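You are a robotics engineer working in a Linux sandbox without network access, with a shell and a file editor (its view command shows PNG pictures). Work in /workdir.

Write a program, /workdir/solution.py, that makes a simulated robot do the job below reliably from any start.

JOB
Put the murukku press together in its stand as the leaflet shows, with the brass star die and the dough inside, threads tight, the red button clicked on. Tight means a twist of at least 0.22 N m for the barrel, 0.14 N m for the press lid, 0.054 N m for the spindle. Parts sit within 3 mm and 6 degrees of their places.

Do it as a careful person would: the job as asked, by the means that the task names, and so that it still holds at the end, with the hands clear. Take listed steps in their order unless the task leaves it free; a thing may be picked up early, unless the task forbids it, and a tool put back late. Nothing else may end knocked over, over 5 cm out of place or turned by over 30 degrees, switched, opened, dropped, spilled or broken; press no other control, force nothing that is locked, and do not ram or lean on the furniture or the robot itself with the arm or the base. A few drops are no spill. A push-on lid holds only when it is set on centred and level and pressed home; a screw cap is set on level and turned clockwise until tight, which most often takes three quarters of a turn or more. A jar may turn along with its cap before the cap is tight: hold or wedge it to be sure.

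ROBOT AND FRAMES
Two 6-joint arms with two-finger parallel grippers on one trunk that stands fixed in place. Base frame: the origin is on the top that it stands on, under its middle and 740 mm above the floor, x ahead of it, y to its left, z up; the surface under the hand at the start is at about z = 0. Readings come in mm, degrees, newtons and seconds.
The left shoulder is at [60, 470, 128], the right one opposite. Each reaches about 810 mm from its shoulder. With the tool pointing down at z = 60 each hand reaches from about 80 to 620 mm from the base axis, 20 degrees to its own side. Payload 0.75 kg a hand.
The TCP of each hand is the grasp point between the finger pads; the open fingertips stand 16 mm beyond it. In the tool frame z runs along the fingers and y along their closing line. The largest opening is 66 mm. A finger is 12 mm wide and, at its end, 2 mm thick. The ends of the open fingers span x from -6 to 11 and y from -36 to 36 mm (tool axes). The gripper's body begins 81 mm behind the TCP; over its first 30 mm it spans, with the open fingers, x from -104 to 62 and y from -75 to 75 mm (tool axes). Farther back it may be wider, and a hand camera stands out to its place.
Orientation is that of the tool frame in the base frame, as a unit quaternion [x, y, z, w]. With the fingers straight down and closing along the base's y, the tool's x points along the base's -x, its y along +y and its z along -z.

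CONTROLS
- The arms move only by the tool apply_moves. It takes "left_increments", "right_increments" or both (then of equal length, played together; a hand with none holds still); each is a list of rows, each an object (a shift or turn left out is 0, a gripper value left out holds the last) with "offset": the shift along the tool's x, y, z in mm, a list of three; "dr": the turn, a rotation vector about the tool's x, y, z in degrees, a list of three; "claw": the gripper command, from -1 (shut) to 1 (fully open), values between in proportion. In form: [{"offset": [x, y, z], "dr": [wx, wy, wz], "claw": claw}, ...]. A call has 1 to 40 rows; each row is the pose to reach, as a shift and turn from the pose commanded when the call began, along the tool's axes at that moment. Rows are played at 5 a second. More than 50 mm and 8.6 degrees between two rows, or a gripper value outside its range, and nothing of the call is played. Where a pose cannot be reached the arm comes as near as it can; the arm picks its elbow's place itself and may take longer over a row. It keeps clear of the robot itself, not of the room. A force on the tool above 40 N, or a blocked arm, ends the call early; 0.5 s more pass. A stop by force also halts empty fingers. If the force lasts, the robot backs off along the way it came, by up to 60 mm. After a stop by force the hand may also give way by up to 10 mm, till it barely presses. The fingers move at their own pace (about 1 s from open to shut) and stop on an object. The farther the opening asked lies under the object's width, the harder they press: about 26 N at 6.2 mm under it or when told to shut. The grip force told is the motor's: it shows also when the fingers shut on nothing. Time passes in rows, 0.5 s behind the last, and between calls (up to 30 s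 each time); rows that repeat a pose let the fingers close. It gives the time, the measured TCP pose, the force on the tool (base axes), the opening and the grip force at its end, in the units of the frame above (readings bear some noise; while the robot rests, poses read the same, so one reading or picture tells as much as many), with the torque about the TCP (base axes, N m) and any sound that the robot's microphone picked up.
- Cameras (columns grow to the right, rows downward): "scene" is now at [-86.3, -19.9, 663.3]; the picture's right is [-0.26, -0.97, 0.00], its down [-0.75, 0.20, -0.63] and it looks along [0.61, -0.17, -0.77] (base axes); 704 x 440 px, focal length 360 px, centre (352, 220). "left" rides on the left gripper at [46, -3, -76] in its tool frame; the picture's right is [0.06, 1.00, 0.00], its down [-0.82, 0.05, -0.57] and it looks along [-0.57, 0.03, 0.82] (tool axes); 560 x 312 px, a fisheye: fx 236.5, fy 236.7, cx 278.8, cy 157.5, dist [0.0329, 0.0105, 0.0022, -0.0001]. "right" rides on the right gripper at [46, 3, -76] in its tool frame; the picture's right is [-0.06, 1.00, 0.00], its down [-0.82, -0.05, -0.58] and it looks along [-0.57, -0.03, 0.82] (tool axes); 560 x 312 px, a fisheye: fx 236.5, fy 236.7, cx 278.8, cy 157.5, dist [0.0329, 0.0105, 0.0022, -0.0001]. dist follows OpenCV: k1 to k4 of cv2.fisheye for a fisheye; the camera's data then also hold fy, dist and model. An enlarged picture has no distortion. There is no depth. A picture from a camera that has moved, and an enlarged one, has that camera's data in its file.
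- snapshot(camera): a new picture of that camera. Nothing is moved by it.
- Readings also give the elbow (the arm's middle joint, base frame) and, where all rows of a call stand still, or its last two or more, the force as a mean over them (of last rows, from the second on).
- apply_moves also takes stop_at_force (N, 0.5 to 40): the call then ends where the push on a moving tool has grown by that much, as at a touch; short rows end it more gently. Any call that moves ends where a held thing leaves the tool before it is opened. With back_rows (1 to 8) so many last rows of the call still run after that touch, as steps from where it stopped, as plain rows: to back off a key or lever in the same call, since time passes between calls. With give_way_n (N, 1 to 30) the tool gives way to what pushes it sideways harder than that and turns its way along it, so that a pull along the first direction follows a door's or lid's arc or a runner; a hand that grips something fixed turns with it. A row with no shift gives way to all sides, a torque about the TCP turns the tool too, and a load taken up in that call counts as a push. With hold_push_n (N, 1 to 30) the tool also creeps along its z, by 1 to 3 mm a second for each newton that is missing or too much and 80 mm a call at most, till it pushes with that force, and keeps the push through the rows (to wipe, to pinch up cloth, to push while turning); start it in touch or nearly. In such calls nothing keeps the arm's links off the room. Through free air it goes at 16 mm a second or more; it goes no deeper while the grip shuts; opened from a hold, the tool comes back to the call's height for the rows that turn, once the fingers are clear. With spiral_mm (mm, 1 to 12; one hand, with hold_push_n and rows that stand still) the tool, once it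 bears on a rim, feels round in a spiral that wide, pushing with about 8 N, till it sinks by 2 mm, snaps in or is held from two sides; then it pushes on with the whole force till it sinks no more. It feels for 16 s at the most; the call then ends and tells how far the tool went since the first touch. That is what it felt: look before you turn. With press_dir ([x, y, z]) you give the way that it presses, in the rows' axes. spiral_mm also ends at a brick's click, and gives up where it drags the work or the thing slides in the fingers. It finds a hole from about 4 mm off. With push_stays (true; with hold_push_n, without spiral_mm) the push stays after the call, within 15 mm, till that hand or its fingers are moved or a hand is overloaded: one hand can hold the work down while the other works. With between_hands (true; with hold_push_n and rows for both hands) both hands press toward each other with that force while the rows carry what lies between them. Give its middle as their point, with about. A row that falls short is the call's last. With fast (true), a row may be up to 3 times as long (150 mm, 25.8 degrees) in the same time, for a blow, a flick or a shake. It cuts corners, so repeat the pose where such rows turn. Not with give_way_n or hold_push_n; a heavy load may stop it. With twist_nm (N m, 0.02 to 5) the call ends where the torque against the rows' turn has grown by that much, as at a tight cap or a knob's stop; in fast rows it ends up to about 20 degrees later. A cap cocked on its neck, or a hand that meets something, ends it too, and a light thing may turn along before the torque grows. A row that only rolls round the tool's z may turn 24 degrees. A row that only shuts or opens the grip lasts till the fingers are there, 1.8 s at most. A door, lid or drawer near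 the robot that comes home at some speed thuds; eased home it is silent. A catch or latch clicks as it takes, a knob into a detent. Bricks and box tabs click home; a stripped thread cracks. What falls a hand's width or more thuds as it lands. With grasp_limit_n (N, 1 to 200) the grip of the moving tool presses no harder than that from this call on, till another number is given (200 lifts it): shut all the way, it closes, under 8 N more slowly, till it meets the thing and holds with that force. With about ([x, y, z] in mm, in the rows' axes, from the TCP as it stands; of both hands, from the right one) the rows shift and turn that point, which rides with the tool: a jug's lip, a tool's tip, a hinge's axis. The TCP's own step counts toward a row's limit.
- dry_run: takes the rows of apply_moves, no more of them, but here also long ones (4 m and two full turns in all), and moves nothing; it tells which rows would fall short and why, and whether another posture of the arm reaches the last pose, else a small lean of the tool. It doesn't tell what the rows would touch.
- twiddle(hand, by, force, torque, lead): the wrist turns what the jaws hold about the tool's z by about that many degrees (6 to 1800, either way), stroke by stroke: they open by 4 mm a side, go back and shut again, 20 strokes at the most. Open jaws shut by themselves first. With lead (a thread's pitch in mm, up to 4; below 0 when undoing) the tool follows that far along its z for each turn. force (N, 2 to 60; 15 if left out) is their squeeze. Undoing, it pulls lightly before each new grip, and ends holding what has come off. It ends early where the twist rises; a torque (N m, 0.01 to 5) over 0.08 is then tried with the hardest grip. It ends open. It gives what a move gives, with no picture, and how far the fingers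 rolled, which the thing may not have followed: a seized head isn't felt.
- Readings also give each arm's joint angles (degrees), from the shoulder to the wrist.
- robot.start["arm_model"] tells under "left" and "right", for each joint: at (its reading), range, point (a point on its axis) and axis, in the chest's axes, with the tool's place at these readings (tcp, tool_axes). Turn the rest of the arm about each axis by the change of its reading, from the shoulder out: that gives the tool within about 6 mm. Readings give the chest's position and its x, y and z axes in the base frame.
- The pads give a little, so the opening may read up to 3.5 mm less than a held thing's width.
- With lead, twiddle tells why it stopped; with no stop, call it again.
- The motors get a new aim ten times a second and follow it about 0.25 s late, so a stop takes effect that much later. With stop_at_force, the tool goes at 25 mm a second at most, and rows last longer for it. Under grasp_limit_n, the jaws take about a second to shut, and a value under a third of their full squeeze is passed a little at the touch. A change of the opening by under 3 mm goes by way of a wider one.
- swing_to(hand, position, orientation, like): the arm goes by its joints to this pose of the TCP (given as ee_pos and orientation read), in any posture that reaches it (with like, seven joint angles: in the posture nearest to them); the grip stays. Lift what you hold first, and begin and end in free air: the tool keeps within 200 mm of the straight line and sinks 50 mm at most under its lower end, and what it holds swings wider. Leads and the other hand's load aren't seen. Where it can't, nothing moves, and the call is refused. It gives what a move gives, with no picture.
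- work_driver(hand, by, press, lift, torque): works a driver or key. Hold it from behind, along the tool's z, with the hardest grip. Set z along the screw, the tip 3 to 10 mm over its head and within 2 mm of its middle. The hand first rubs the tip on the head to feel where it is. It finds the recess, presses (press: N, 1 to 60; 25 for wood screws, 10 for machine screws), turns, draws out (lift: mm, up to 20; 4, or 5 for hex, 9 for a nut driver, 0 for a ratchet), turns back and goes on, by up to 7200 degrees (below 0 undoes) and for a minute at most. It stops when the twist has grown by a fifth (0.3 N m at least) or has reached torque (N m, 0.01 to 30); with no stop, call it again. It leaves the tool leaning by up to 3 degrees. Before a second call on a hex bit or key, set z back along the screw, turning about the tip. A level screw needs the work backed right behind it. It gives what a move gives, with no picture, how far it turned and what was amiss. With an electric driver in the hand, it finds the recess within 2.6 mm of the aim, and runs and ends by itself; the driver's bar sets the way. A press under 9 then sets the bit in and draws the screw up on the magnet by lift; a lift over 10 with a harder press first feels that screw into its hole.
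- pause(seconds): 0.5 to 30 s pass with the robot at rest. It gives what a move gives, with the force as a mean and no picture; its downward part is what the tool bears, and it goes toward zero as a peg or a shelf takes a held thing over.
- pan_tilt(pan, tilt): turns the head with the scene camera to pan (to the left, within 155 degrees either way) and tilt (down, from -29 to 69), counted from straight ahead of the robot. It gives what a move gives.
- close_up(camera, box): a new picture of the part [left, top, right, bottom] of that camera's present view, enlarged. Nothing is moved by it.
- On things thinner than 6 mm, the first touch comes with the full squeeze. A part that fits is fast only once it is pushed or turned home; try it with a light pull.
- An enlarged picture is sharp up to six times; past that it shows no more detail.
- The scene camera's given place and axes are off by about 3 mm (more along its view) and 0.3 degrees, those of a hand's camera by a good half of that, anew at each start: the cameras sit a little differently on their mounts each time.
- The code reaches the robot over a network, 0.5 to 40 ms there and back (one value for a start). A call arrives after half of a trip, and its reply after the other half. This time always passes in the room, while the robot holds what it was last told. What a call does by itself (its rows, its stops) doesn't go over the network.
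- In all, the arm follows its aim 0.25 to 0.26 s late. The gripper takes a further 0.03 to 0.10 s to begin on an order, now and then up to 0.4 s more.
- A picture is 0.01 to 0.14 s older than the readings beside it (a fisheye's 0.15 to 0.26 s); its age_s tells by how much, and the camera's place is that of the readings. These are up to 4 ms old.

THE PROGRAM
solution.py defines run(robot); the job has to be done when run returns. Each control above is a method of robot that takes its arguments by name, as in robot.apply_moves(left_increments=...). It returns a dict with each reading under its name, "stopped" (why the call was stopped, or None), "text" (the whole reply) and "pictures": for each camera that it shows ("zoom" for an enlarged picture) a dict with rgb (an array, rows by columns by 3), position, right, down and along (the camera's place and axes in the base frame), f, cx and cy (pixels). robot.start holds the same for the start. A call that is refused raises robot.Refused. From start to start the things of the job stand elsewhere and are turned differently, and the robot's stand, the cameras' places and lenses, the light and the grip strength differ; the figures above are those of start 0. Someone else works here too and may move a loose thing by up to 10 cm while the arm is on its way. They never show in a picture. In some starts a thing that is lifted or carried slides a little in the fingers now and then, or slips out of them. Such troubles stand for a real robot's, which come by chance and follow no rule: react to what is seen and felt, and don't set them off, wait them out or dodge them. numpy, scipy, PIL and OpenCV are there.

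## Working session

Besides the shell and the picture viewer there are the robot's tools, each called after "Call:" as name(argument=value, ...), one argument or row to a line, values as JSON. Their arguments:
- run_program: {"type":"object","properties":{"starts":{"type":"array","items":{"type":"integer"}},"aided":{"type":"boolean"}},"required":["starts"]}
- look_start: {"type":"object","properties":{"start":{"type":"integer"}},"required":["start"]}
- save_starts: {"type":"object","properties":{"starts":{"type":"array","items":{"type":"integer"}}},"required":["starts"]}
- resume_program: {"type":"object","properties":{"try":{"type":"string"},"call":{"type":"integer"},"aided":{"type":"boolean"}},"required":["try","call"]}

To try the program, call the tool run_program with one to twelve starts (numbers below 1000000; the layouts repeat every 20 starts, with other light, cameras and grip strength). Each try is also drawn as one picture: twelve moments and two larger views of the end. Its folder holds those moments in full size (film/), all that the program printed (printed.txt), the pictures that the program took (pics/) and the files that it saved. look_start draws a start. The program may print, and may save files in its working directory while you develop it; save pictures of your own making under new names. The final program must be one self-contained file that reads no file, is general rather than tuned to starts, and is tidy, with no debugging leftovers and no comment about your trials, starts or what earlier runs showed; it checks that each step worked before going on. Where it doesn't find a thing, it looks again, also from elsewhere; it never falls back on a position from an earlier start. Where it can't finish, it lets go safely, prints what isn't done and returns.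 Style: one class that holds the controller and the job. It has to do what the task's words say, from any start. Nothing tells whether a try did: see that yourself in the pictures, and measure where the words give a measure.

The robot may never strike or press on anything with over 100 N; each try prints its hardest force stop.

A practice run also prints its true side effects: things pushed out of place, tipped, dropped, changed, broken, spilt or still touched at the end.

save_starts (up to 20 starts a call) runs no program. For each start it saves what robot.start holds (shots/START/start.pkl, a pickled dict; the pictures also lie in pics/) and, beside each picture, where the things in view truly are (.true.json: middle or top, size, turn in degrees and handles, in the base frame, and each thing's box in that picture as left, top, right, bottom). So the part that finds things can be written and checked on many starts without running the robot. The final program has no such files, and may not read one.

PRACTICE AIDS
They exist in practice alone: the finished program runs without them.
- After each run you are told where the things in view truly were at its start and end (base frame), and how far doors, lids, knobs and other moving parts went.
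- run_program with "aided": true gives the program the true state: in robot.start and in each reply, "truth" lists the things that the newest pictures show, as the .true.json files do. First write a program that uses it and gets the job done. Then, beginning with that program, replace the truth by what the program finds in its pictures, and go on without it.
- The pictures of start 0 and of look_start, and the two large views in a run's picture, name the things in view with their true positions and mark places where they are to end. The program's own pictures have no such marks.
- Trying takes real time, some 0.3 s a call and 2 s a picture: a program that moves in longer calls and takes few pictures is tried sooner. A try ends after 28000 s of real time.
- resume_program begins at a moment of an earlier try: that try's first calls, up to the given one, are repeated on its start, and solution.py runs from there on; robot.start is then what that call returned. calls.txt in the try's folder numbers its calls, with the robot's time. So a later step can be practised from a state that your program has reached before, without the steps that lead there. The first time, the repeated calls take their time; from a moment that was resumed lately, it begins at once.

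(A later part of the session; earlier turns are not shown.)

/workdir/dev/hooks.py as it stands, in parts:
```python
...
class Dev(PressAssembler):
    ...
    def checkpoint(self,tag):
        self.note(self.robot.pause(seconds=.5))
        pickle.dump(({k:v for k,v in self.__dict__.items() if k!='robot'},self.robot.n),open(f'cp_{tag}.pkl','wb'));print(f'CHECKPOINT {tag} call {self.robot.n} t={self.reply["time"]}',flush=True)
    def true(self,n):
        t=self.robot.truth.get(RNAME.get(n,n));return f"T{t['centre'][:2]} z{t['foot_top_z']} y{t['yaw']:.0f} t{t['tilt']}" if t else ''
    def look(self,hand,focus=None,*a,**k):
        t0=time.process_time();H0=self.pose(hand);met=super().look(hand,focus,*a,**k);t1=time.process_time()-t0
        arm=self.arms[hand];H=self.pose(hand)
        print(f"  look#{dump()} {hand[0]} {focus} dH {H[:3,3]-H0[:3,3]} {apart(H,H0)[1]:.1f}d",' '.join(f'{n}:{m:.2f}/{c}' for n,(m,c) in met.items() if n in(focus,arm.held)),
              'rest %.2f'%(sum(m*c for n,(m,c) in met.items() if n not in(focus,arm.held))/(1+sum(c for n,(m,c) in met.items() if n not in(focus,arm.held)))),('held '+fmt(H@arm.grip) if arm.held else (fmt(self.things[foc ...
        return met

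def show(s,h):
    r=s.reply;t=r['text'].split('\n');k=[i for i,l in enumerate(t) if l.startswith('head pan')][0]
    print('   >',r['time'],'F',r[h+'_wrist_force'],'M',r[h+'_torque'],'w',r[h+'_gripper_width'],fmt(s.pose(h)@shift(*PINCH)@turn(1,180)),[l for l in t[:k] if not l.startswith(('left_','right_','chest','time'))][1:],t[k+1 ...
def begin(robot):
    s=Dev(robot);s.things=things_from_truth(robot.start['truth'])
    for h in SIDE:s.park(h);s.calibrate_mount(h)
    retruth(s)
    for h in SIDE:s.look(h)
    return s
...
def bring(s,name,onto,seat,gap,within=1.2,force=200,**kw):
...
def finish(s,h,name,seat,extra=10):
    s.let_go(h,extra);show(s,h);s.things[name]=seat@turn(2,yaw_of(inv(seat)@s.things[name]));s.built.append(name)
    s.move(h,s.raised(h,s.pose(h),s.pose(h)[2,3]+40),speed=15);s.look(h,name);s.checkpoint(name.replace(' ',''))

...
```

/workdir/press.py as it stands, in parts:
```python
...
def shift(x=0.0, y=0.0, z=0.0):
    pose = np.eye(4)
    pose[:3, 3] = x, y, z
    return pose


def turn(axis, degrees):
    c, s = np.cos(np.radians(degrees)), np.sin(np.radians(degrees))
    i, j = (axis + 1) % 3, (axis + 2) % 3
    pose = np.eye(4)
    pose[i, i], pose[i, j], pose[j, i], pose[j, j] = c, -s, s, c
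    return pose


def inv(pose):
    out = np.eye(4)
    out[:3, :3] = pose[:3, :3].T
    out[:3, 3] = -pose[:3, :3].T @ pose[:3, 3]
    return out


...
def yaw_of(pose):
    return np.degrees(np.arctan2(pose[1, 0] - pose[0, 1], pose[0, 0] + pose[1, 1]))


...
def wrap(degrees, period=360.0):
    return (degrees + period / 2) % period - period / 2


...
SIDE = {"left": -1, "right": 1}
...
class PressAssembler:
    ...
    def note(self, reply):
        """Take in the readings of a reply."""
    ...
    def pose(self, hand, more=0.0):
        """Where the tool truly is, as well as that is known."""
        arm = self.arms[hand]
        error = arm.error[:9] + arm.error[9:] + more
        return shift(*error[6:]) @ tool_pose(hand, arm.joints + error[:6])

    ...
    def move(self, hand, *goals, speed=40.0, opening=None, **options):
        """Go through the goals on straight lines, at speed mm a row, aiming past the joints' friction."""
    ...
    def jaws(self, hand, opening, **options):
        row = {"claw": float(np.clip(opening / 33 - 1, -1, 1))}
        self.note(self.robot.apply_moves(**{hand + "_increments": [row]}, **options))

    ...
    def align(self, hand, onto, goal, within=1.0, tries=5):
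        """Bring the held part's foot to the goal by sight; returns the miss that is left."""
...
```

View /workdir/tmp/leaf.png

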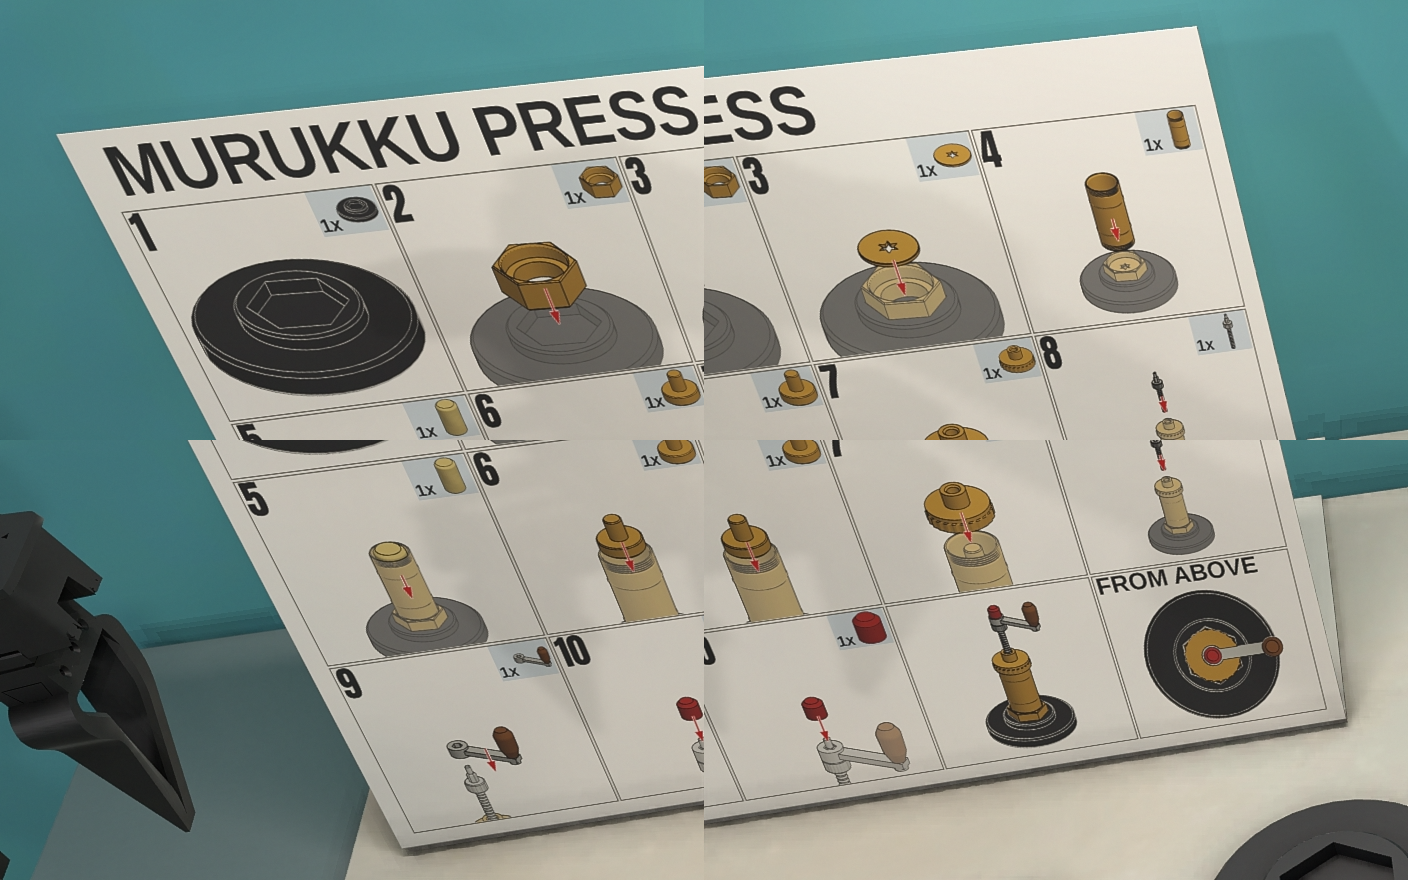

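View /workdir/tmp/parts.png

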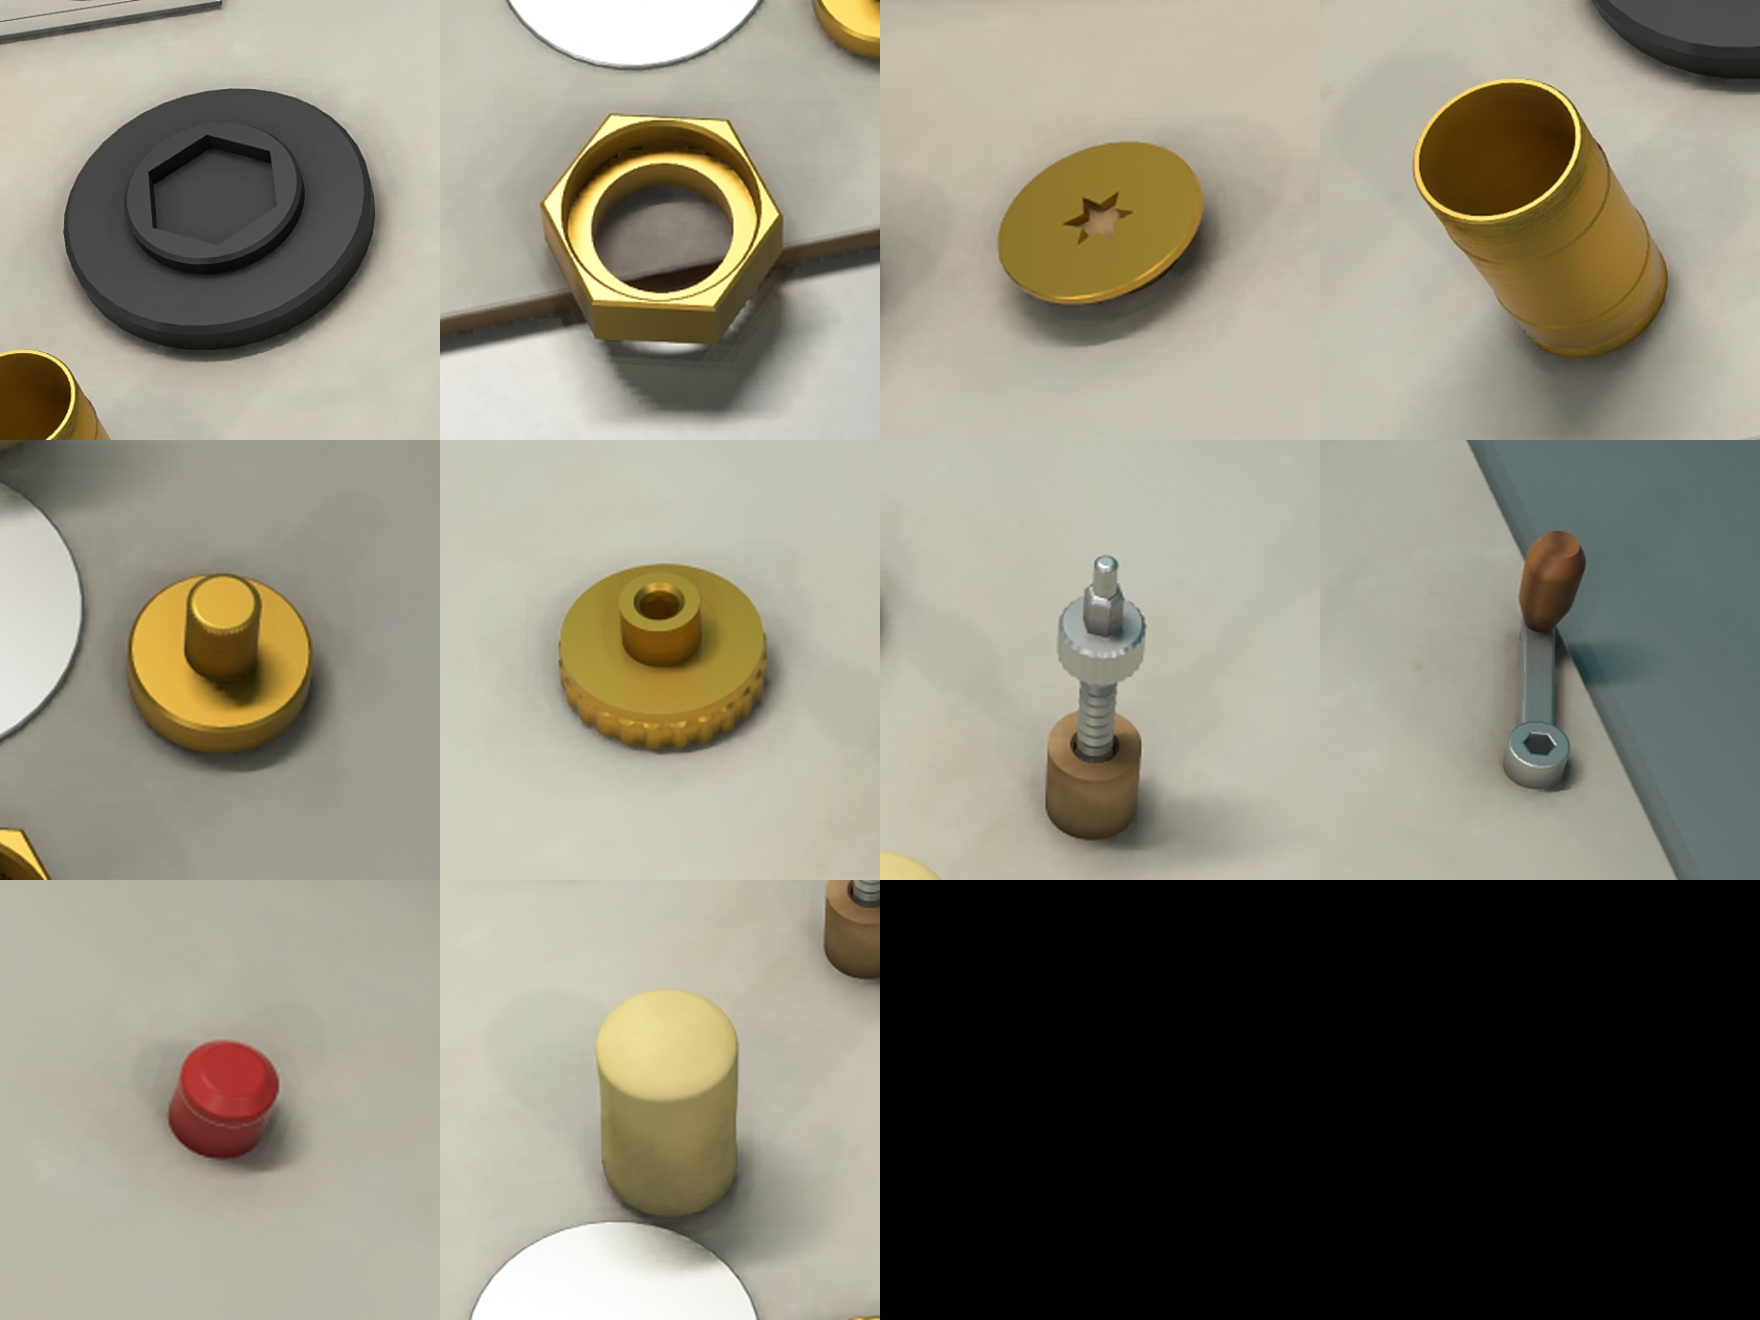

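```bash
cd /workdir; cat >> dev/hooks.py <<'EOF'

def roll(s,h,deg,dz=0,step=24,**kw):
    n=int(np.ceil(abs(deg)/step));rows=[{'dr':[0,0,deg*k/n],'offset':[0,0,dz*k/n]} for k in range(1,n+1)]
    s.note(s.robot.apply_moves(**{h+'_increments':rows},**kw))
def rollpos(s,h): return SIDE[h]*s.arms[h].joints[5]     # grows clockwise
def tr(s,h,*names):
    s.robot.snapshot(camera=h);print('   TRUE',[(n,s.true(n)) for n in names],flush=True)
EOF
cat > solution.py <<'EOF'
import sys; sys.path.insert(0,'/workdir/dev')
from hooks import *
def run(robot):
    s=begin(robot);S=s.things['stand'];Z=lambda z:S@shift(0,0,z)
    h=bring(s,'cup','stand',Z(18),13,.7);arm=s.arms[h]
    for k in range(5):
        P=s.pose(h)@arm.grip;goal=Z(18+6)@turn(2,yaw_of(P)-wrap(yaw_of(inv(S)@P),60)-yaw_of(S))
        s.move(h,goal@inv(arm.grip),speed=3);show(s,h);s.look(h,'stand',wide=False,slid=.5)
        P=s.pose(h)@arm.grip
        if P[2,3]<38.3:break
        s.move(h,shift(0,0,7)@goal@inv(arm.grip),speed=5);s.align(h,'stand',shift(0,0,7)@goal,.7,3)
    finish(s,h,'cup',Z(18))
    h=bring(s,'star die','cup',Z(31),15,.8);finish(s,h,'star die',Z(31),6)
    h=bring(s,'barrel','cup',Z(34),11,.8,pitches=[0]);arm=s.arms[h];s.checkpoint('barrel_over')
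    s.move(h,shift(0,0,-8)@s.pose(h),speed=3);show(s,h);s.look(h,'cup',wide=False,slid=.5);s.checkpoint('barrel_on')
    for stroke in range(5):
        while rollpos(s,h)<110:
            roll(s,h,48,.3,twist_nm=.3);show(s,h);tr(s,h,'barrel','cup')
            if s.reply['stopped']:break
        if s.reply['stopped']:break
        s.jaws(h,60);show(s,h);roll(s,h,-150-rollpos(s,h));tr(s,h,'barrel','cup');s.jaws(h,0);show(s,h)
    s.checkpoint('barrel')
    s.jaws(h,62);s.move(h,shift(0,0,40)@s.pose(h),speed=10);tr(s,h,'barrel','cup')
EOF
```

```text
(no output)
```

Call:
run_program(
  starts=[13,16],
  aided=true,
)

```text
start 13: the program crashed; ended at 112 s after 93 calls; force stops 0; side effects: none; picture: runs/015_start13/film.png
truly, at the start (base frame, mm): die cup middle [165.0, -134.0, 24.0], turned 77.0 degrees; star die middle [375.0, 280.0, 26.0], turned -90.0 degrees; dough roll middle [448.0, -276.0, 42.0], turned 8.0 degrees; piston middle [134.0, -236.0, 24.0], turned 7.0 degrees; press crank middle [262.0, -358.0, 36.0], turned -149.0 degrees; barrel middle [259.0, 228.0, 60.0], turned -117.0 degrees; press lid middle [151.0, 63.0, 26.0], turned 106.0 degrees; spindle middle [365.0, -220.0, 59.0], turned -90.0 degrees; end button middle [352.0, -308.0, 20.0], turned 99.0 degrees; iron stand middle [345.0, 30.0, 26.0], turned -90.0 degrees; press board middle [410.0, 30.0, 19.0], turned -90.0 degrees; ribbon die middle [375.0, 200.0, 26.0], turned -90.0 degrees; leaflet middle [578.0, 230.0, 145.0], turned -90.0 degrees; sev die middle [375.0, 360.0, 26.0], turned -90.0 degrees
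truly, at the end (base frame, mm): die cup middle [345.0, 30.0, 42.0], turned 90.0 degrees; star die middle [387.0, 243.0, 21.0], turned -90.0 degrees; dough roll middle [448.0, -276.0, 42.0], turned 8.0 degrees; piston middle [134.0, -236.0, 24.0], turned 7.0 degrees; press crank middle [262.0, -358.0, 36.0], turned -149.0 degrees; barrel middle [259.0, 228.0, 60.0], turned -117.0 degrees; press lid middle [151.0, 63.0, 26.0], turned 106.0 degrees; spindle middle [365.0, -220.0, 59.0], turned -90.0 degrees; end button middle [352.0, -308.0, 20.0], turned 99.0 degrees; ribbon die middle [375.0, 202.0, 26.0], turned -91.0 degrees; sev die middle [375.0, 360.0, 26.0], turned -90.0 degrees; iron stand middle [345.0, 30.0, 26.0], turned -90.0 degrees; press board middle [410.0, 30.0, 19.0], turned -90.0 degrees; leaflet middle [578.0, 230.0, 145.0], turned -90.0 degrees
Traceback (most recent call last):
  File "solution.py", line 13, in run
    h=bring(s,'star die','cup',Z(31),15,.8);finish(s,h,'star die',Z(31),6)
  File "/workdir/dev/hooks.py", line 91, in bring
    s.travel(h,s.raised(h,end@inv(arm.grip),(end@inv(arm.grip))[2,3]+28))
    ~~~~~~~~^^^^^^^^^^^^^^^^^^^^^^^^^^^^^^^^^^^^^^^^^^^^^^^^^^^^^^^^^^^^^
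  File "/workdir/press.py", line 780, in travel
    self.move(hand, *best[1], goal, opening=opening)
    ~~~~~~~~~^^^^^^^^^^^^^^^^^^^^^^^^^^^^^^^^^^^^^^^
  File "/workdir/press.py", line 586, in move
    self.play(hand, [self.reading(hand, pose) for pose in path[first:first + 36]], opening, options)
    ~~~~~~~~~^^^^^^^^^^^^^^^^^^^^^^^^^^^^^^^^^^^^^^^^^^^^^^^^^^^^^^^^^^^^^^^^^^^^^^^^^^^^^^^^^^^^^^^
  File "/workdir/press.py", line 617, in play
    raise Trouble(f"the {hand} arm was stopped: {reply['stopped']}")
press.Trouble: the left arm was stopped: stopped in row 10 (left hand): the held thing left the tool; the commanded pose is now the measured one

start 16: the program ran to its end; ended at 187 s after 187 calls; force stops 0; side effects: none; picture: runs/015_start16/film.png
truly, at the start (base frame, mm): die cup middle [212.0, 379.0, 24.0], turned -91.0 degrees; star die middle [375.0, 280.0, 26.0], turned -90.0 degrees; dough roll middle [274.0, -389.0, 42.0], turned 28.0 degrees; piston middle [441.0, -292.0, 28.0], turned 86.0 degrees; press crank middle [360.0, -300.0, 36.0], turned -89.0 degrees; barrel middle [169.0, 159.0, 60.0], turned 30.0 degrees; press lid middle [149.0, 60.0, 26.0], turned -27.0 degrees; spindle middle [365.0, -220.0, 59.0], turned -90.0 degrees; end button middle [495.0, -110.0, 20.0], turned 27.0 degrees; iron stand middle [345.0, 30.0, 26.0], turned -90.0 degrees; press board middle [410.0, 30.0, 19.0], turned -90.0 degrees; ribbon die middle [375.0, 200.0, 26.0], turned -90.0 degrees; leaflet middle [578.0, 230.0, 145.0], turned -90.0 degrees; sev die middle [375.0, 360.0, 26.0], turned -90.0 degrees
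truly, at the end (base frame, mm): die cup middle [345.0, 30.0, 42.0], turned -152.0 degrees; star die middle [345.0, 30.0, 44.0], turned -117.0 degrees; dough roll middle [274.0, -389.0, 42.0], turned 28.0 degrees; piston middle [441.0, -292.0, 28.0], turned 86.0 degrees; press crank middle [360.0, -300.0, 36.0], turned -89.0 degrees; barrel middle [345.0, 30.0, 93.0], turned -99.0 degrees; press lid middle [149.0, 60.0, 26.0], turned -27.0 degrees; spindle middle [365.0, -220.0, 59.0], turned -90.0 degrees; end button middle [495.0, -110.0, 20.0], turned 27.0 degrees; iron stand middle [345.0, 30.0, 26.0], turned -90.0 degrees; press board middle [410.0, 30.0, 19.0], turned -90.0 degrees; ribbon die middle [375.0, 200.0, 26.0], turned -90.0 degrees; leaflet middle [578.0, 230.0, 145.0], turned -90.0 degrees; sev die middle [375.0, 360.0, 26.0], turned -90.0 degrees
```

```bash
cd /workdir; cut -c1-260 runs/015_start16/log.txt | sed -n '8,24p;36,200p' | sed 's/tilt//; s/TRUE//' ; echo; cut -c1-260 runs/015_start13/log.txt
```

```text
  look#7 l cup dH [1.2 0.4 0.4] 0.3d cup:0.99/2112 rest 0.00 [212.6 379.8 12.0]  -0.0,0.0 yaw -91 T[212.0, 379.0] z[12.0, 36.0] y-91 t0
  look#8 l cup dH [-1.2 -0.4 -0.6] 0.3d cup:0.98/2063 rest 0.00 [212.6 379.8 12.0]  -0.0,0.0 yaw -91 T[212.0, 379.0] z[12.0, 36.0] y-91 t0
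took cup width 53.3 miss [-1.3  0.3  0.4]
  look#9 l stand dH [-1.4 -2.8 -7. ] 0.3d stand:0.71/843 cup:0.98/2244 rest 0.91 held [340.8 27.9 57.5]  0.3,-1.6 yaw -150 T[340.0, 28.0] z[57.0, 84.0] y-150 t2
  look#10 l stand dH [-0.2 -0.9  0.3] 0.3d stand:0.84/591 cup:0.99/1586 rest 0.00 held [344.4 23.0 52.7]  -0.1,0.4 yaw -150 T[343.0, 24.0] z[53.0, 77.0] y-151 t0
  look#11 l stand dH [ 0.1 -0.  -1. ] 0.2d stand:0.97/502 cup:1.00/1607 rest 0.00 held [343.4 30.9 38.2]  0.3,-0.2 yaw -150 T[343.0, 32.0] z[39.0, 64.0] y-151 t1
  look#12 l stand dH [-0.3 -0.  -0.2] 0.1d stand:0.96/497 cup:0.99/1612 rest 0.00 held [343.5 32.1 38.2]  0.1,-0.4 yaw -150 T[343.0, 33.0] z[39.0, 64.0] y-150 t1
  look#13 l stand dH [-0.3  0.4 -0.9] 0.1d stand:0.97/498 cup:1.00/1618 rest 0.00 held [343.1 32.0 38.6]  0.3,-0.3 yaw -150 T[343.0, 33.0] z[41.0, 66.0] y-150 t1
  look#14 l stand dH [ 0.2 -0.3  0.6] 0.3d stand:0.94/522 cup:1.00/1709 rest 0.00 held [345.3 31.2 40.6]  -0.2,0.0 yaw -150 T[345.0, 32.0] z[42.0, 67.0] y-150 t1
  look#15 l stand dH [ 0.3 -0.6  1.7] 0.4d stand:0.95/536 cup:1.00/1702 rest 0.00 held [345.2 30.8 40.5]  0.2,-0.2 yaw -150 T[344.0, 32.0] z[40.0, 65.0] y-150 t1
aligned [ 0.2  0.8 -2.5]
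   > 52.5 F [-0.3, 0.5, 1.0] M [0.09, 0.04, -0.07] w 53.3 [345.5 29.2 52.8]  -4.6,9.2 yaw -60 [] []
  look#16 l stand dH [-0.1  0.1 -0.6] 0.0d stand:0.94/563 cup:0.99/1503 rest 0.00 held [345.4 29.5 33.0]  0.2,-0.3 yaw -150 T[345.0, 30.0] z[33.0, 58.0] y-150 t1
   > 54.7 F [1.4, -0.7, 1.8] M [0.13, -0.02, -0.09] w 63.4 [345.6 29.0 51.8]  -4.5,9.3 yaw -60 [] []
  look#17 l cup dH [-0.3 -0.3  0.3] 0.6d cup:0.92/2186 rest 0.81 [345.0 30.0 30.0]  0.0,0.0 yaw -150 T[345.0, 31.0] z[30.0, 54.0] y-150 t0
CHECKPOINT cup call 45 t=58.9
PLAN star die 0.0 left [58. 30. 77. -1. 63.  8.]
  look#28 l cup dH [-0.  -0.2 -0.1] 0.1d cup:1.00/741 star die:1.00/306 rest 0.90 held [345.9 27.7 60.3]  -0.4,0.7 yaw -110 T[345.0, 29.0] z[61.0, 65.0] y-112 t1
  look#29 l cup dH [-0.1  0.  -0.1] 0.1d cup:1.00/738 star die:1.00/306 rest 0.89 held [345.9 27.8 60.2]  -0.3,0.6 yaw -110 T[345.0, 29.0] z[61.0, 65.0] y-112 t1
  look#30 l cup dH [ 0. -0. -0.] 0.1d cup:1.00/747 star die:1.00/306 rest 0.88 held [345.8 27.9 60.3]  -0.3,0.5 yaw -110 T[345.0, 29.0] z[61.0, 65.0] y-112 t1
aligned [ 0.8 -2.1  2.3]
   > 93.4 F [2.0, -4.5, 11.3] M [-0.25, 0.12, 0.23] w 51.0 [347.7 30.4 59.7]  -6.9,8.4 yaw -51 [] []
  look#31 l star die dH [-0.7  0.1  1.6] 0.4d star die:0.99/245 rest 0.88 [345.0 30.0 43.0]  0.0,0.0 yaw -110 T[346.0, 31.0] z[43.0, 46.0] y-114 t0
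CHECKPOINT stardie call 81 t=97.5
PLAN barrel 0.16 left [57. 36. 52. -0. 92.  7.]
  look#32 l barrel dH [-1.1  0.2  1.8] 0.3d barrel:0.84/1121 rest 0.88 [168.1 159.6 11.9]  0.0,-0.0 yaw 34 T[169.0, 159.0] z[12.0, 107.0] y30 t0
  look#33 l barrel dH [-0.5  0.4 -2.1] 0.6d barrel:0.97/914 rest 0.98 [168.1 159.6 11.9]  0.0,-0.0 yaw 34 T[169.0, 159.0] z[12.0, 107.0] y30 t0
  look#34 l barrel dH [-0.4 -0.3  0.4] 0.1d barrel:0.99/818 rest 0.99 [168.1 159.6 11.9]  0.0,-0.0 yaw 34 T[169.0, 159.0] z[12.0, 107.0] y30 t0
  look#35 l barrel dH [-0.2 -0.3 -1. ] 0.1d barrel:0.99/821 rest 0.98 [168.1 159.6 11.9]  0.0,-0.0 yaw 34 T[169.0, 159.0] z[12.0, 107.0] y30 t0
  look#36 l barrel dH [ 0.2  1.  -1.5] 0.2d barrel:0.99/840 rest 0.99 [168.1 159.6 11.9]  0.0,-0.0 yaw 34 T[169.0, 159.0] z[12.0, 107.0] y30 t0
  look#37 l barrel dH [ 0.6 -0.2  0.9] 0.1d barrel:0.99/825 rest 0.99 [168.1 159.6 11.9]  0.0,-0.0 yaw 34 T[169.0, 159.0] z[12.0, 107.0] y30 t0
took barrel width 46.9 miss [-0.9  0.1  0.7]
  look#38 l cup dH [ 0.4 -0.1  0.1] 0.1d cup:0.87/791 barrel:0.93/900 rest 0.70 held [347.7 30.0 82.5]  0.4,-1.1 yaw 50 T[348.0, 29.0] z[82.0, 177.0] y46 t1
  look#39 l cup dH [ 1.3 -0.2 -0.3] 0.6d cup:0.96/520 barrel:0.96/670 rest 0.70 held [346.6 29.3 54.5]  1.3,-1.0 yaw 50 T[347.0, 28.0] z[54.0, 150.0] y46 t1
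  look#40 l cup dH [ 0.7 -0.3 -1. ] 0.2d cup:0.91/472 barrel:0.99/674 rest 0.74 held [345.8 29.9 55.2]  0.1,0.2 yaw 50 T[345.0, 30.0] z[56.0, 151.0] y46 t1
  look#41 l cup dH [-0.2 -0.5  0.4] 0.1d cup:0.91/406 barrel:0.99/688 rest 0.76 held [344.1 31.8 55.8]  0.4,-0.4 yaw 50 T[343.0, 32.0] z[55.0, 151.0] y46 t1
  look#42 l cup dH [0.4 0.3 0.2] 0.3d cup:0.88/470 barrel:0.98/663 rest 0.76 held [344.5 29.3 57.5]  0.2,-0.0 yaw 50 T[343.0, 29.0] z[57.0, 153.0] y46 t1
  look#43 l cup dH [ 0.1  0.2 -0.2] 0.3d cup:0.90/484 barrel:0.97/663 rest 0.77 held [345.0 29.1 56.7]  -0.1,-0.0 yaw 50 T[343.0, 28.0] z[56.0, 153.0] y46 t2
  look#44 l cup dH [ 0.3 -0.3  0.6] 0.1d cup:0.88/492 barrel:0.98/679 rest 0.78 held [342.9 27.6 57.4]  0.3,0.6 yaw 50 T[342.0, 28.0] z[56.0, 153.0] y45 t2
aligned [-2.1 -2.4  0.4]
CHECKPOINT barrel_over call 112 t=132.7
   > 133.9 F [7.9, -12.8, 2.5] M [0.23, 0.14, 0.05] w 46.9 [343.1 29.4 136.5]  0.2,1.4 yaw -55 [] []
  look#45 l cup dH [-0.5 -0.   0.1] 0.1d cup:0.94/422 barrel:0.98/670 rest 0.78 held [342.2 28.4 55.0]  0.2,0.7 yaw 50 T[341.0, 29.0] z[54.0, 150.0] y45 t2
CHECKPOINT barrel_on call 115 t=135.7
   > 136.6 F [6.3, -10.6, 0.8] M [0.04, 0.01, 0.1] w 46.9 [342.9 28.9 136.4]  -0.1,1.8 yaw -102 [] []
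    [('barrel', 'T[342.0, 28.0] z[53.0, 151.0] y-2 t3'), ('cup', 'T[345.0, 31.0] z[30.0, 54.0] y-150 t0')]
   > 137.5 F [4.5, -8.2, -0.4] M [-0.04, -0.02, 0.07] w 46.9 [343.1 29.0 136.3]  -0.4,1.9 yaw -150 [] []
    [('barrel', 'T[342.0, 28.0] z[53.0, 151.0] y-50 t3'), ('cup', 'T[345.0, 31.0] z[30.0, 54.0] y-150 t0')]
   > 138.6 F [3.4, -5.6, -2.2] M [0.04, -0.02, 0.13] w 46.9 [343.2 30.0 136.3]  -0.5,1.7 yaw 161 [] []
    [('barrel', 'T[342.0, 29.0] z[53.0, 150.0] y-99 t2'), ('cup', 'T[345.0, 31.0] z[30.0, 54.0] y-150 t0')]
   > 139.9 F [5.0, -8.6, 1.4] M [0.07, -0.03, 0.07] w 60.1 [344.3 30.7 136.2]  -0.4,1.8 yaw 161 [] []
    [('barrel', 'T[344.0, 30.0] z[52.0, 147.0] y-84 t0'), ('cup', 'T[344.0, 30.0] z[30.0, 54.0] y-150 t0')]
   > 144.5 F [5.0, -7.0, 0.4] M [0.16, 0.31, -0.14] w 47.7 [344.2 32.2 135.9]  -0.6,1.8 yaw 96 [] []
   > 145.4 F [0.3, -0.8, 0.3] M [0.05, 0.17, 0.08] w 47.7 [344.1 32.6 136.3]  -0.6,1.7 yaw 49 [] []
    [('barrel', 'T[342.0, 31.0] z[52.0, 148.0] y-131 t2'), ('cup', 'T[344.0, 30.0] z[30.0, 56.0] y-150 t2')]
   > 146.4 F [-0.2, 0.8, -0.1] M [0.02, 0.01, 0.11] w 47.7 [344.0 32.4 136.4]  -0.8,1.7 yaw 1 [] []
    [('barrel', 'T[342.0, 32.0] z[51.0, 149.0] y-179 t3'), ('cup', 'T[344.0, 30.0] z[29.0, 57.0] y-150 t3')]
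   > 147.3 F [3.0, -6.0, -0.3] M [-0.04, -0.04, 0.13] w 47.7 [344.0 32.0 136.4]  -0.9,1.8 yaw -47 [] []
    [('barrel', 'T[342.0, 32.0] z[51.0, 149.0] y133 t3'), ('cup', 'T[344.0, 30.0] z[30.0, 57.0] y-150 t3')]
   > 148.3 F [7.2, -11.2, 4.6] M [0.18, 0.12, 0.1] w 47.9 [343.4 31.1 135.8]  -1.0,2.0 yaw -95 [] []
    [('barrel', 'T[343.0, 32.0] z[51.0, 149.0] y85 t2'), ('cup', 'T[345.0, 30.0] z[30.0, 57.0] y-152 t2')]
   > 149.2 F [4.5, -8.4, 1.5] M [0.22, 0.05, 0.07] w 47.5 [342.0 31.7 135.7]  -0.8,1.9 yaw -143 [] []
    [('barrel', 'T[344.0, 32.0] z[51.0, 148.0] y37 t2'), ('cup', 'T[345.0, 30.0] z[30.0, 57.0] y-152 t2')]
   > 150.2 F [6.6, -9.2, 1.4] M [0.3, 0.11, 0.11] w 47.9 [343.6 33.2 134.9]  -0.8,1.7 yaw 169 [] []
    [('barrel', 'T[345.0, 32.0] z[50.0, 147.0] y-11 t2'), ('cup', 'T[345.0, 30.0] z[30.0, 56.0] y-152 t2')]
   > 151.1 F [2.4, -5.3, 0.9] M [0.07, -0.01, 0.05] w 59.4 [343.6 32.9 135.0]  -0.8,1.9 yaw 168 [] []
    [('barrel', 'T[345.0, 30.0] z[50.0, 145.0] y-11 t0'), ('cup', 'T[345.0, 30.0] z[30.0, 54.0] y-152 t0')]
   > 155.7 F [3.4, -4.3, 1.4] M [0.21, 0.16, -0.06] w 47.2 [344.7 32.5 136.2]  -1.3,2.0 yaw 96 [] []
   > 156.6 F [-0.7, 0.8, 0.2] M [-0.04, 0.12, 0.07] w 47.3 [344.4 32.6 136.8]  -1.2,2.1 yaw 49 [] []
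    [('barrel', 'T[343.0, 30.0] z[50.0, 147.0] y-58 t2'), ('cup', 'T[345.0, 30.0] z[30.0, 57.0] y-152 t2')]
   > 157.6 F [4.8, -6.4, 2.5] M [0.18, 0.06, 0.1] w 47.3 [345.1 32.7 136.7]  -1.3,2.1 yaw 1 [] []
    [('barrel', 'T[342.0, 32.0] z[50.0, 147.0] y-106 t3'), ('cup', 'T[345.0, 30.0] z[29.0, 57.0] y-152 t3')]
   > 158.5 F [3.9, -7.3, 2.3] M [0.13, 0.1, 0.15] w 47.6 [344.3 31.5 136.7]  -1.4,2.4 yaw -47 [] []
    [('barrel', 'T[343.0, 32.0] z[50.0, 148.0] y-154 t3'), ('cup', 'T[345.0, 30.0] z[30.0, 58.0] y-152 t3')]
   > 159.6 F [3.9, -8.4, 3.2] M [0.16, 0.13, 0.1] w 47.6 [342.6 31.0 136.4]  -1.0,2.2 yaw -95 [] []
    [('barrel', 'T[343.0, 33.0] z[49.0, 147.0] y158 t3'), ('cup', 'T[345.0, 30.0] z[30.0, 57.0] y-152 t3')]
   > 160.5 F [4.6, -8.4, 5.4] M [0.38, 0.37, 0.11] w 47.6 [341.2 31.4 135.7]  -0.9,2.0 yaw -143 [] []
    [('barrel', 'T[344.0, 32.0] z[49.0, 146.0] y110 t2'), ('cup', 'T[345.0, 30.0] z[30.0, 56.0] y-152 t2')]
   > 161.6 F [1.1, -4.1, -0.1] M [0.22, 0.16, 0.12] w 47.4 [342.2 32.9 135.3]  -1.0,1.6 yaw 169 [] []
    [('barrel', 'T[345.0, 31.0] z[49.0, 146.0] y63 t1'), ('cup', 'T[345.0, 30.0] z[30.0, 56.0] y-152 t1')]
   > 162.5 F [2.0, -3.5, 0.2] M [0.08, 0.0, 0.07] w 60.3 [342.8 31.9 135.4]  -1.1,2.0 yaw 168 [] []
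    [('barrel', 'T[345.0, 30.0] z[49.0, 144.0] y63 t0'), ('cup', 'T[345.0, 30.0] z[30.0, 54.0] y-152 t0')]
   > 167.2 F [-0.6, 0.2, 0.2] M [-0.11, 0.01, -0.01] w 46.7 [343.8 32.8 135.6]  -1.1,2.0 yaw 96 [] []
   > 168.2 F [1.2, -1.2, 0.6] M [-0.06, 0.11, 0.14] w 46.7 [343.6 32.7 136.0]  -1.1,2.1 yaw 49 [] []
    [('barrel', 'T[342.0, 30.0] z[48.0, 146.0] y15 t2'), ('cup', 'T[345.0, 30.0] z[30.0, 57.0] y-152 t2')]
   > 169.2 F [1.8, -4.1, 2.3] M [0.14, 0.19, 0.12] w 46.7 [344.2 33.0 136.0]  -1.1,2.1 yaw 1 [] []
    [('barrel', 'T[342.0, 32.0] z[48.0, 146.0] y-32 t3'), ('cup', 'T[345.0, 30.0] z[29.0, 58.0] y-152 t3')]
   > 170.1 F [-2.8, 5.2, -0.2] M [-0.15, -0.05, 0.1] w 46.7 [344.4 32.4 136.0]  -1.3,2.3 yaw -47 [] []
    [('barrel', 'T[343.0, 33.0] z[48.0, 146.0] y-80 t3'), ('cup', 'T[345.0, 30.0] z[30.0, 58.0] y-152 t3')]
   > 171.1 F [2.0, -4.8, 0.1] M [0.01, 0.11, 0.13] w 46.7 [343.2 31.6 135.8]  -1.2,2.2 yaw -95 [] []
    [('barrel', 'T[343.0, 33.0] z[48.0, 146.0] y-128 t3'), ('cup', 'T[345.0, 30.0] z[30.0, 57.0] y-152 t3')]
   > 172.1 F [1.4, -1.9, -0.7] M [0.24, 0.12, 0.13] w 46.7 [342.0 32.3 135.1]  -1.0,1.9 yaw -143 [] []
    [('barrel', 'T[344.0, 33.0] z[47.0, 145.0] y-177 t3'), ('cup', 'T[345.0, 30.0] z[30.0, 57.0] y-152 t3')]
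   > 173.0 F [-0.9, 0.7, 0.3] M [0.15, 0.12, 0.09] w 46.7 [342.5 33.5 134.6]  -1.1,1.7 yaw 169 [] []
    [('barrel', 'T[345.0, 32.0] z[47.0, 144.0] y135 t2'), ('cup', 'T[345.0, 30.0] z[30.0, 56.0] y-152 t2')]
   > 173.9 F [-0.4, 0.4, -0.6] M [0.03, -0.04, 0.07] w 59.8 [342.8 32.1 134.8]  -1.2,2.0 yaw 169 [] []
    [('barrel', 'T[345.0, 30.0] z[47.0, 142.0] y135 t0'), ('cup', 'T[345.0, 30.0] z[30.0, 54.0] y-152 t0')]
   > 178.5 F [2.7, -3.3, 0.1] M [0.17, -0.04, 0.05] w 47.5 [345.1 31.7 134.6]  -1.5,2.3 yaw 96 [] []
   > 179.4 F [-0.1, -0.3, 0.5] M [-0.05, 0.12, 0.14] w 47.5 [343.9 32.1 135.1]  -1.2,2.2 yaw 49 [] []
    [('barrel', 'T[343.0, 31.0] z[47.0, 144.0] y88 t2'), ('cup', 'T[345.0, 30.0] z[30.0, 56.0] y-152 t2')]
   > 180.4 F [0.8, -1.7, -0.2] M [0.14, 0.11, 0.09] w 47.5 [343.8 32.0 135.2]  -1.3,2.3 yaw 1 [] []
    [('barrel', 'T[343.0, 31.0] z[47.0, 144.0] y40 t2'), ('cup', 'T[345.0, 30.0] z[30.0, 57.0] y-152 t2')]
   > 181.3 F [1.2, -2.0, -0.3] M [0.1, 0.06, 0.13] w 47.5 [343.3 31.5 134.9]  -1.4,2.4 yaw -47 [] []
    [('barrel', 'T[343.0, 32.0] z[46.0, 144.0] y-8 t2'), ('cup', 'T[345.0, 30.0] z[30.0, 57.0] y-152 t2')]
   > 182.3 F [-1.8, 0.8, 0.4] M [-0.03, 0.07, 0.09] w 47.3 [342.4 30.9 134.7]  -1.0,2.5 yaw -95 [] []
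    [('barrel', 'T[343.0, 31.0] z[46.0, 144.0] y-57 t2'), ('cup', 'T[345.0, 30.0] z[29.0, 57.0] y-152 t2')]
   > 183.7 F [2.9, -3.0, 2.2] M [0.2, 0.2, -0.11] w 47.5 [342.1 31.6 134.6]  -1.1,2.2 yaw -142 [] ['stopped in row 2 (left hand): the torque grew by the amount asked; the commanded pose is now the measured one']
    [('barrel', 'T[343.0, 31.0] z[46.0, 143.0] y-99 t2'), ('cup', 'T[345.0, 30.0] z[29.0, 57.0] y-152 t2')]
CHECKPOINT barrel call 184 t=184.7
    [('barrel', 'T[345.0, 30.0] z[46.0, 141.0] y-99 t0'), ('cup', 'T[345.0, 30.0] z[30.0, 54.0] y-152 t0')]

  look#1 l None dH [-0.  -3.4  7.7] 4.9d  rest 0.88  
  look#2 r None dH [-0.9 -1.8  3.9] 3.1d  rest 0.85  
PLAN cup 0.06 right [60. 41. 58. -0. 71.  0.]
  look#3 r cup dH [-1.4 -5.4 -5.8] 0.6d cup:0.94/2508 rest 0.82 [163.7 -133.3 12.1] tilt -0.0,-0.0 yaw 77 T[165.0, -134.0] z[12.0, 36.0] y77 t0
  look#4 r cup dH [ 0.9 -1.2  0.7] 0.3d cup:0.99/2092 rest 0.90 [163.7 -133.3 12.1] tilt -0.0,-0.0 yaw 77 T[165.0, -134.0] z[12.0, 36.0] y77 t0
  look#5 r cup dH [ 0.1  0.3 -0.8] 0.1d cup:0.99/1911 rest 0.96 [163.7 -133.3 12.1] tilt -0.0,-0.0 yaw 77 T[165.0, -134.0] z[12.0, 36.0] y77 t0
  look#6 r cup dH [-0.6 -0.4 -2.6] 0.2d cup:0.99/1909 rest 0.97 [163.7 -133.3 12.1] tilt -0.0,-0.0 yaw 77 T[165.0, -134.0] z[12.0, 36.0] y77 t0
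  look#7 r cup dH [-0.5  0.7  0.4] 0.2d cup:0.99/2100 rest 0.91 [163.7 -133.3 12.1] tilt -0.0,-0.0 yaw 77 T[165.0, -134.0] z[12.0, 36.0] y77 t0
  look#8 r cup dH [-0.2 -0.1  0.3] 0.2d cup:0.99/2100 rest 0.95 [163.7 -133.3 12.1] tilt -0.0,-0.0 yaw 77 T[165.0, -134.0] z[12.0, 36.0] y77 t0
took cup width 53.4 miss [-1.4  0.4 -0.4]
  look#9 r stand dH [ 0.6  0.7 -2.2] 0.5d stand:0.79/953 cup:0.97/2209 rest 0.88 held [342.9 31.9 65.7] tilt 0.5,0.3 yaw 91 T[343.0, 31.0] z[66.0, 92.0] y90 t1
  look#10 r stand dH [0.2 0.3 0.4] 0.2d stand:0.87/573 cup:0.99/1592 rest 0.00 held [344.9 33.5 52.3] tilt 0.0,-0.6 yaw 90 T[344.0, 32.0] z[53.0, 77.0] y90 t0
  look#11 r stand dH [0.3 0.4 0.1] 0.4d stand:0.93/567 cup:0.98/1665 rest 0.00 held [345.4 30.7 37.5] tilt 0.1,0.5 yaw 90 T[345.0, 29.0] z[37.0, 63.0] y90 t1
  look#12 r stand dH [-0.  -0.2 -0.8] 0.0d stand:0.88/571 cup:0.95/1643 rest 0.00 held [345.4 30.5 35.7] tilt 0.3,0.4 yaw 90 T[345.0, 29.0] z[36.0, 61.0] y90 t1
  look#13 r stand dH [-0.1  0.  -0.7] 0.1d stand:0.92/569 cup:0.98/1547 rest 0.00 held [345.3 30.5 35.1] tilt 0.2,0.3 yaw 90 T[345.0, 29.0] z[36.0, 61.0] y90 t1
  look#14 r stand dH [ 0.2 -0.1 -0.3] 0.1d stand:0.91/573 cup:0.98/1570 rest 0.00 held [345.3 30.5 35.6] tilt 0.1,-0.1 yaw 90 T[345.0, 29.0] z[37.0, 62.0] y90 t0
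  look#15 r stand dH [-0.1  0.1 -1.9] 0.1d stand:0.94/492 cup:0.99/1790 rest 0.00 held [343.3 27.3 42.2] tilt -0.1,-0.4 yaw 90 T[343.0, 26.0] z[46.0, 70.0] y90 t0
aligned [-1.7 -2.7 -0.8]
   > 52.8 F [-5.4, -12.2, -2.8] M [0.09, 0.01, -0.04] w 53.4 [345.2 28.0 61.1] tilt -4.7,-7.5 yaw 60 [] []
  look#16 r stand dH [-0.3 -0.3  2. ] 0.2d stand:0.95/541 cup:0.99/1742 rest 0.00 held [345.3 28.5 44.7] tilt -0.5,-0.6 yaw 90 T[345.0, 27.0] z[47.0, 71.0] y90 t0
  look#17 r stand dH [ 0.4 -0.2  0. ] 0.3d stand:0.93/552 cup:0.98/1706 rest 0.00 held [346.0 29.3 44.9] tilt -0.4,-0.2 yaw 90 T[345.0, 28.0] z[46.0, 71.0] y90 t1
  look#18 r stand dH [0.1 0.3 0.1] 0.2d stand:0.97/591 cup:0.98/1735 rest 0.00 held [345.2 29.7 43.4] tilt 0.1,0.3 yaw 90 T[344.0, 29.0] z[44.0, 70.0] y90 t1
   > 58.3 F [-0.1, 0.5, 1.5] M [-0.07, 0.03, -0.08] w 53.4 [345.4 31.1 57.0] tilt -4.3,-7.1 yaw 60 [] []
  look#19 r stand dH [-0.1 -0.  -0.1] 0.1d stand:0.94/563 cup:0.98/1659 rest 0.00 held [345.7 31.7 38.4] tilt -0.2,-0.1 yaw 90 T[345.0, 31.0] z[40.0, 65.0] y91 t1
  look#20 r stand dH [-0.1  0.7 -0.6] 0.2d stand:0.97/576 cup:0.98/1677 rest 0.00 held [345.0 30.4 36.6] tilt 0.1,0.2 yaw 90 T[344.0, 29.0] z[38.0, 64.0] y90 t1
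  look#21 r stand dH [-0.3 -0.6 -0.9] 0.3d stand:0.96/492 cup:0.98/1639 rest 0.00 held [344.1 27.0 37.8] tilt 0.6,1.1 yaw 90 T[344.0, 26.0] z[40.0, 66.0] y90 t2
  look#22 r stand dH [ 0.3 -0.   0.5] 0.1d stand:0.97/535 cup:0.98/1735 rest 0.00 held [345.2 28.5 40.6] tilt 0.0,0.1 yaw 90 T[345.0, 27.0] z[42.0, 68.0] y90 t1
  look#23 r stand dH [ 0.2  0.1 -0.1] 0.2d stand:0.97/529 cup:0.99/1773 rest 0.00 held [344.2 28.2 43.8] tilt 0.2,0.3 yaw 90 T[344.0, 27.0] z[46.0, 71.0] y90 t1
   > 67.2 F [0.5, 1.0, 1.6] M [-0.13, 0.04, -0.03] w 53.4 [343.9 28.6 56.3] tilt -4.2,-7.2 yaw 60 [] []
  look#24 r stand dH [0.1 0.4 1. ] 0.2d stand:0.97/524 cup:0.98/1614 rest 0.00 held [344.3 29.5 39.0] tilt 0.1,-0.1 yaw 90 T[343.0, 28.0] z[40.0, 65.0] y90 t1
  look#25 r stand dH [-0.4 -0.2 -1.4] 0.2d stand:0.96/500 cup:0.98/1656 rest 0.00 held [343.6 28.1 39.0] tilt 0.3,0.7 yaw 90 T[344.0, 27.0] z[41.0, 67.0] y90 t1
  look#26 r stand dH [0.4 0.1 0.6] 0.1d stand:0.97/557 cup:0.98/1735 rest 0.00 held [344.4 29.4 40.0] tilt 0.0,0.2 yaw 90 T[344.0, 28.0] z[41.0, 67.0] y90 t1
  look#27 r stand dH [0.  0.  0.3] 0.2d stand:0.92/568 cup:0.98/1714 rest 0.00 held [344.7 29.6 40.8] tilt 0.0,0.2 yaw 90 T[344.0, 28.0] z[42.0, 68.0] y90 t1
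   > 74.0 F [-0.2, 1.3, 0.9] M [-0.12, 0.05, -0.08] w 53.4 [345.0 30.0 56.4] tilt -4.2,-7.6 yaw 60 [] []
  look#28 r stand dH [0.  0.1 0.4] 0.1d stand:0.95/561 cup:0.99/1671 rest 0.00 held [345.4 30.8 38.4] tilt -0.1,-0.4 yaw 91 T[345.0, 29.0] z[40.0, 65.0] y91 t1
  look#29 r stand dH [ 0.3  0.2 -0.9] 0.0d stand:0.97/504 cup:0.98/1717 rest 0.00 held [344.5 28.6 39.3] tilt 0.3,0.4 yaw 90 T[344.0, 27.0] z[41.0, 67.0] y91 t2
  look#30 r stand dH [-0.7 -0.7 -0.6] 0.2d stand:0.95/559 cup:0.98/1670 rest 0.00 held [345.6 29.9 40.6] tilt 0.1,0.2 yaw 90 T[345.0, 29.0] z[43.0, 68.0] y90 t1
   > 79.0 F [5.1, 7.9, -2.1] M [0.0, -0.08, -0.05] w 53.4 [345.2 30.4 55.0] tilt -4.3,-7.4 yaw 59 [] []
  look#31 r stand dH [0.6 0.3 0.8] 0.3d stand:0.94/563 cup:0.98/1660 rest 0.00 held [346.2 31.3 37.4] tilt -0.2,-0.4 yaw 89 T[345.0, 30.0] z[39.0, 64.0] y90 t1
   > 81.5 F [4.9, 8.4, -1.5] M [-0.02, -0.04, -0.06] w 63.2 [345.5 30.7 56.2] tilt -4.4,-7.5 yaw 59 [] []
  look#32 r cup dH [-0.8  0.   1. ] 0.9d cup:0.94/2139 rest 0.79 [345.0 30.0 30.0] tilt 0.0,0.0 yaw 89 T[345.0, 30.0] z[30.0, 54.0] y90 t0
CHECKPOINT cup call 75 t=85.0
PLAN star die 0.01 left [57. 30. 77.  1. 63. -3.]
  look#33 l star die dH [ 3.3  0.4 -2. ] 0.2d star die:0.98/454 rest 0.90 [375.8 279.8 24.0] tilt -0.0,0.0 yaw -89 T[375.0, 280.0] z[24.0, 27.0] y-90 t0
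  look#34 l star die dH [-0.  -0.1  2.3] 0.4d star die:1.00/358 rest 0.00 [375.8 279.8 24.0] tilt -0.0,0.0 yaw -89 T[375.0, 280.0] z[24.0, 27.0] y-90 t0
  look#35 l star die dH [-0.3 -0.3 -2.6] 0.1d star die:1.00/358 rest 0.00 [375.8 279.8 24.0] tilt -0.0,0.0 yaw -89 T[375.0, 280.0] z[24.0, 27.0] y-90 t0
  look#36 l star die dH [ 0.1  0.7 -2.7] 0.2d star die:1.00/358 rest 0.00 [375.8 279.8 24.0] tilt -0.0,0.0 yaw -89 T[375.0, 280.0] z[24.0, 27.0] y-90 t0
  look#37 l star die dH [ 0.6 -1.  -0.2] 0.3d star die:1.00/357 rest 0.00 [375.8 279.8 24.0] tilt -0.0,0.0 yaw -89 T[375.0, 280.0] z[24.0, 27.0] y-90 t0
  look#38 l star die dH [-0.4 -0.   1.2] 0.1d star die:1.00/357 rest 0.00 [375.8 279.8 24.0] tilt -0.0,0.0 yaw -89 T[375.0, 280.0] z[24.0, 27.0] y-90 t0
took star die width 45.0 miss [-1.1  0.3  1.2]
```

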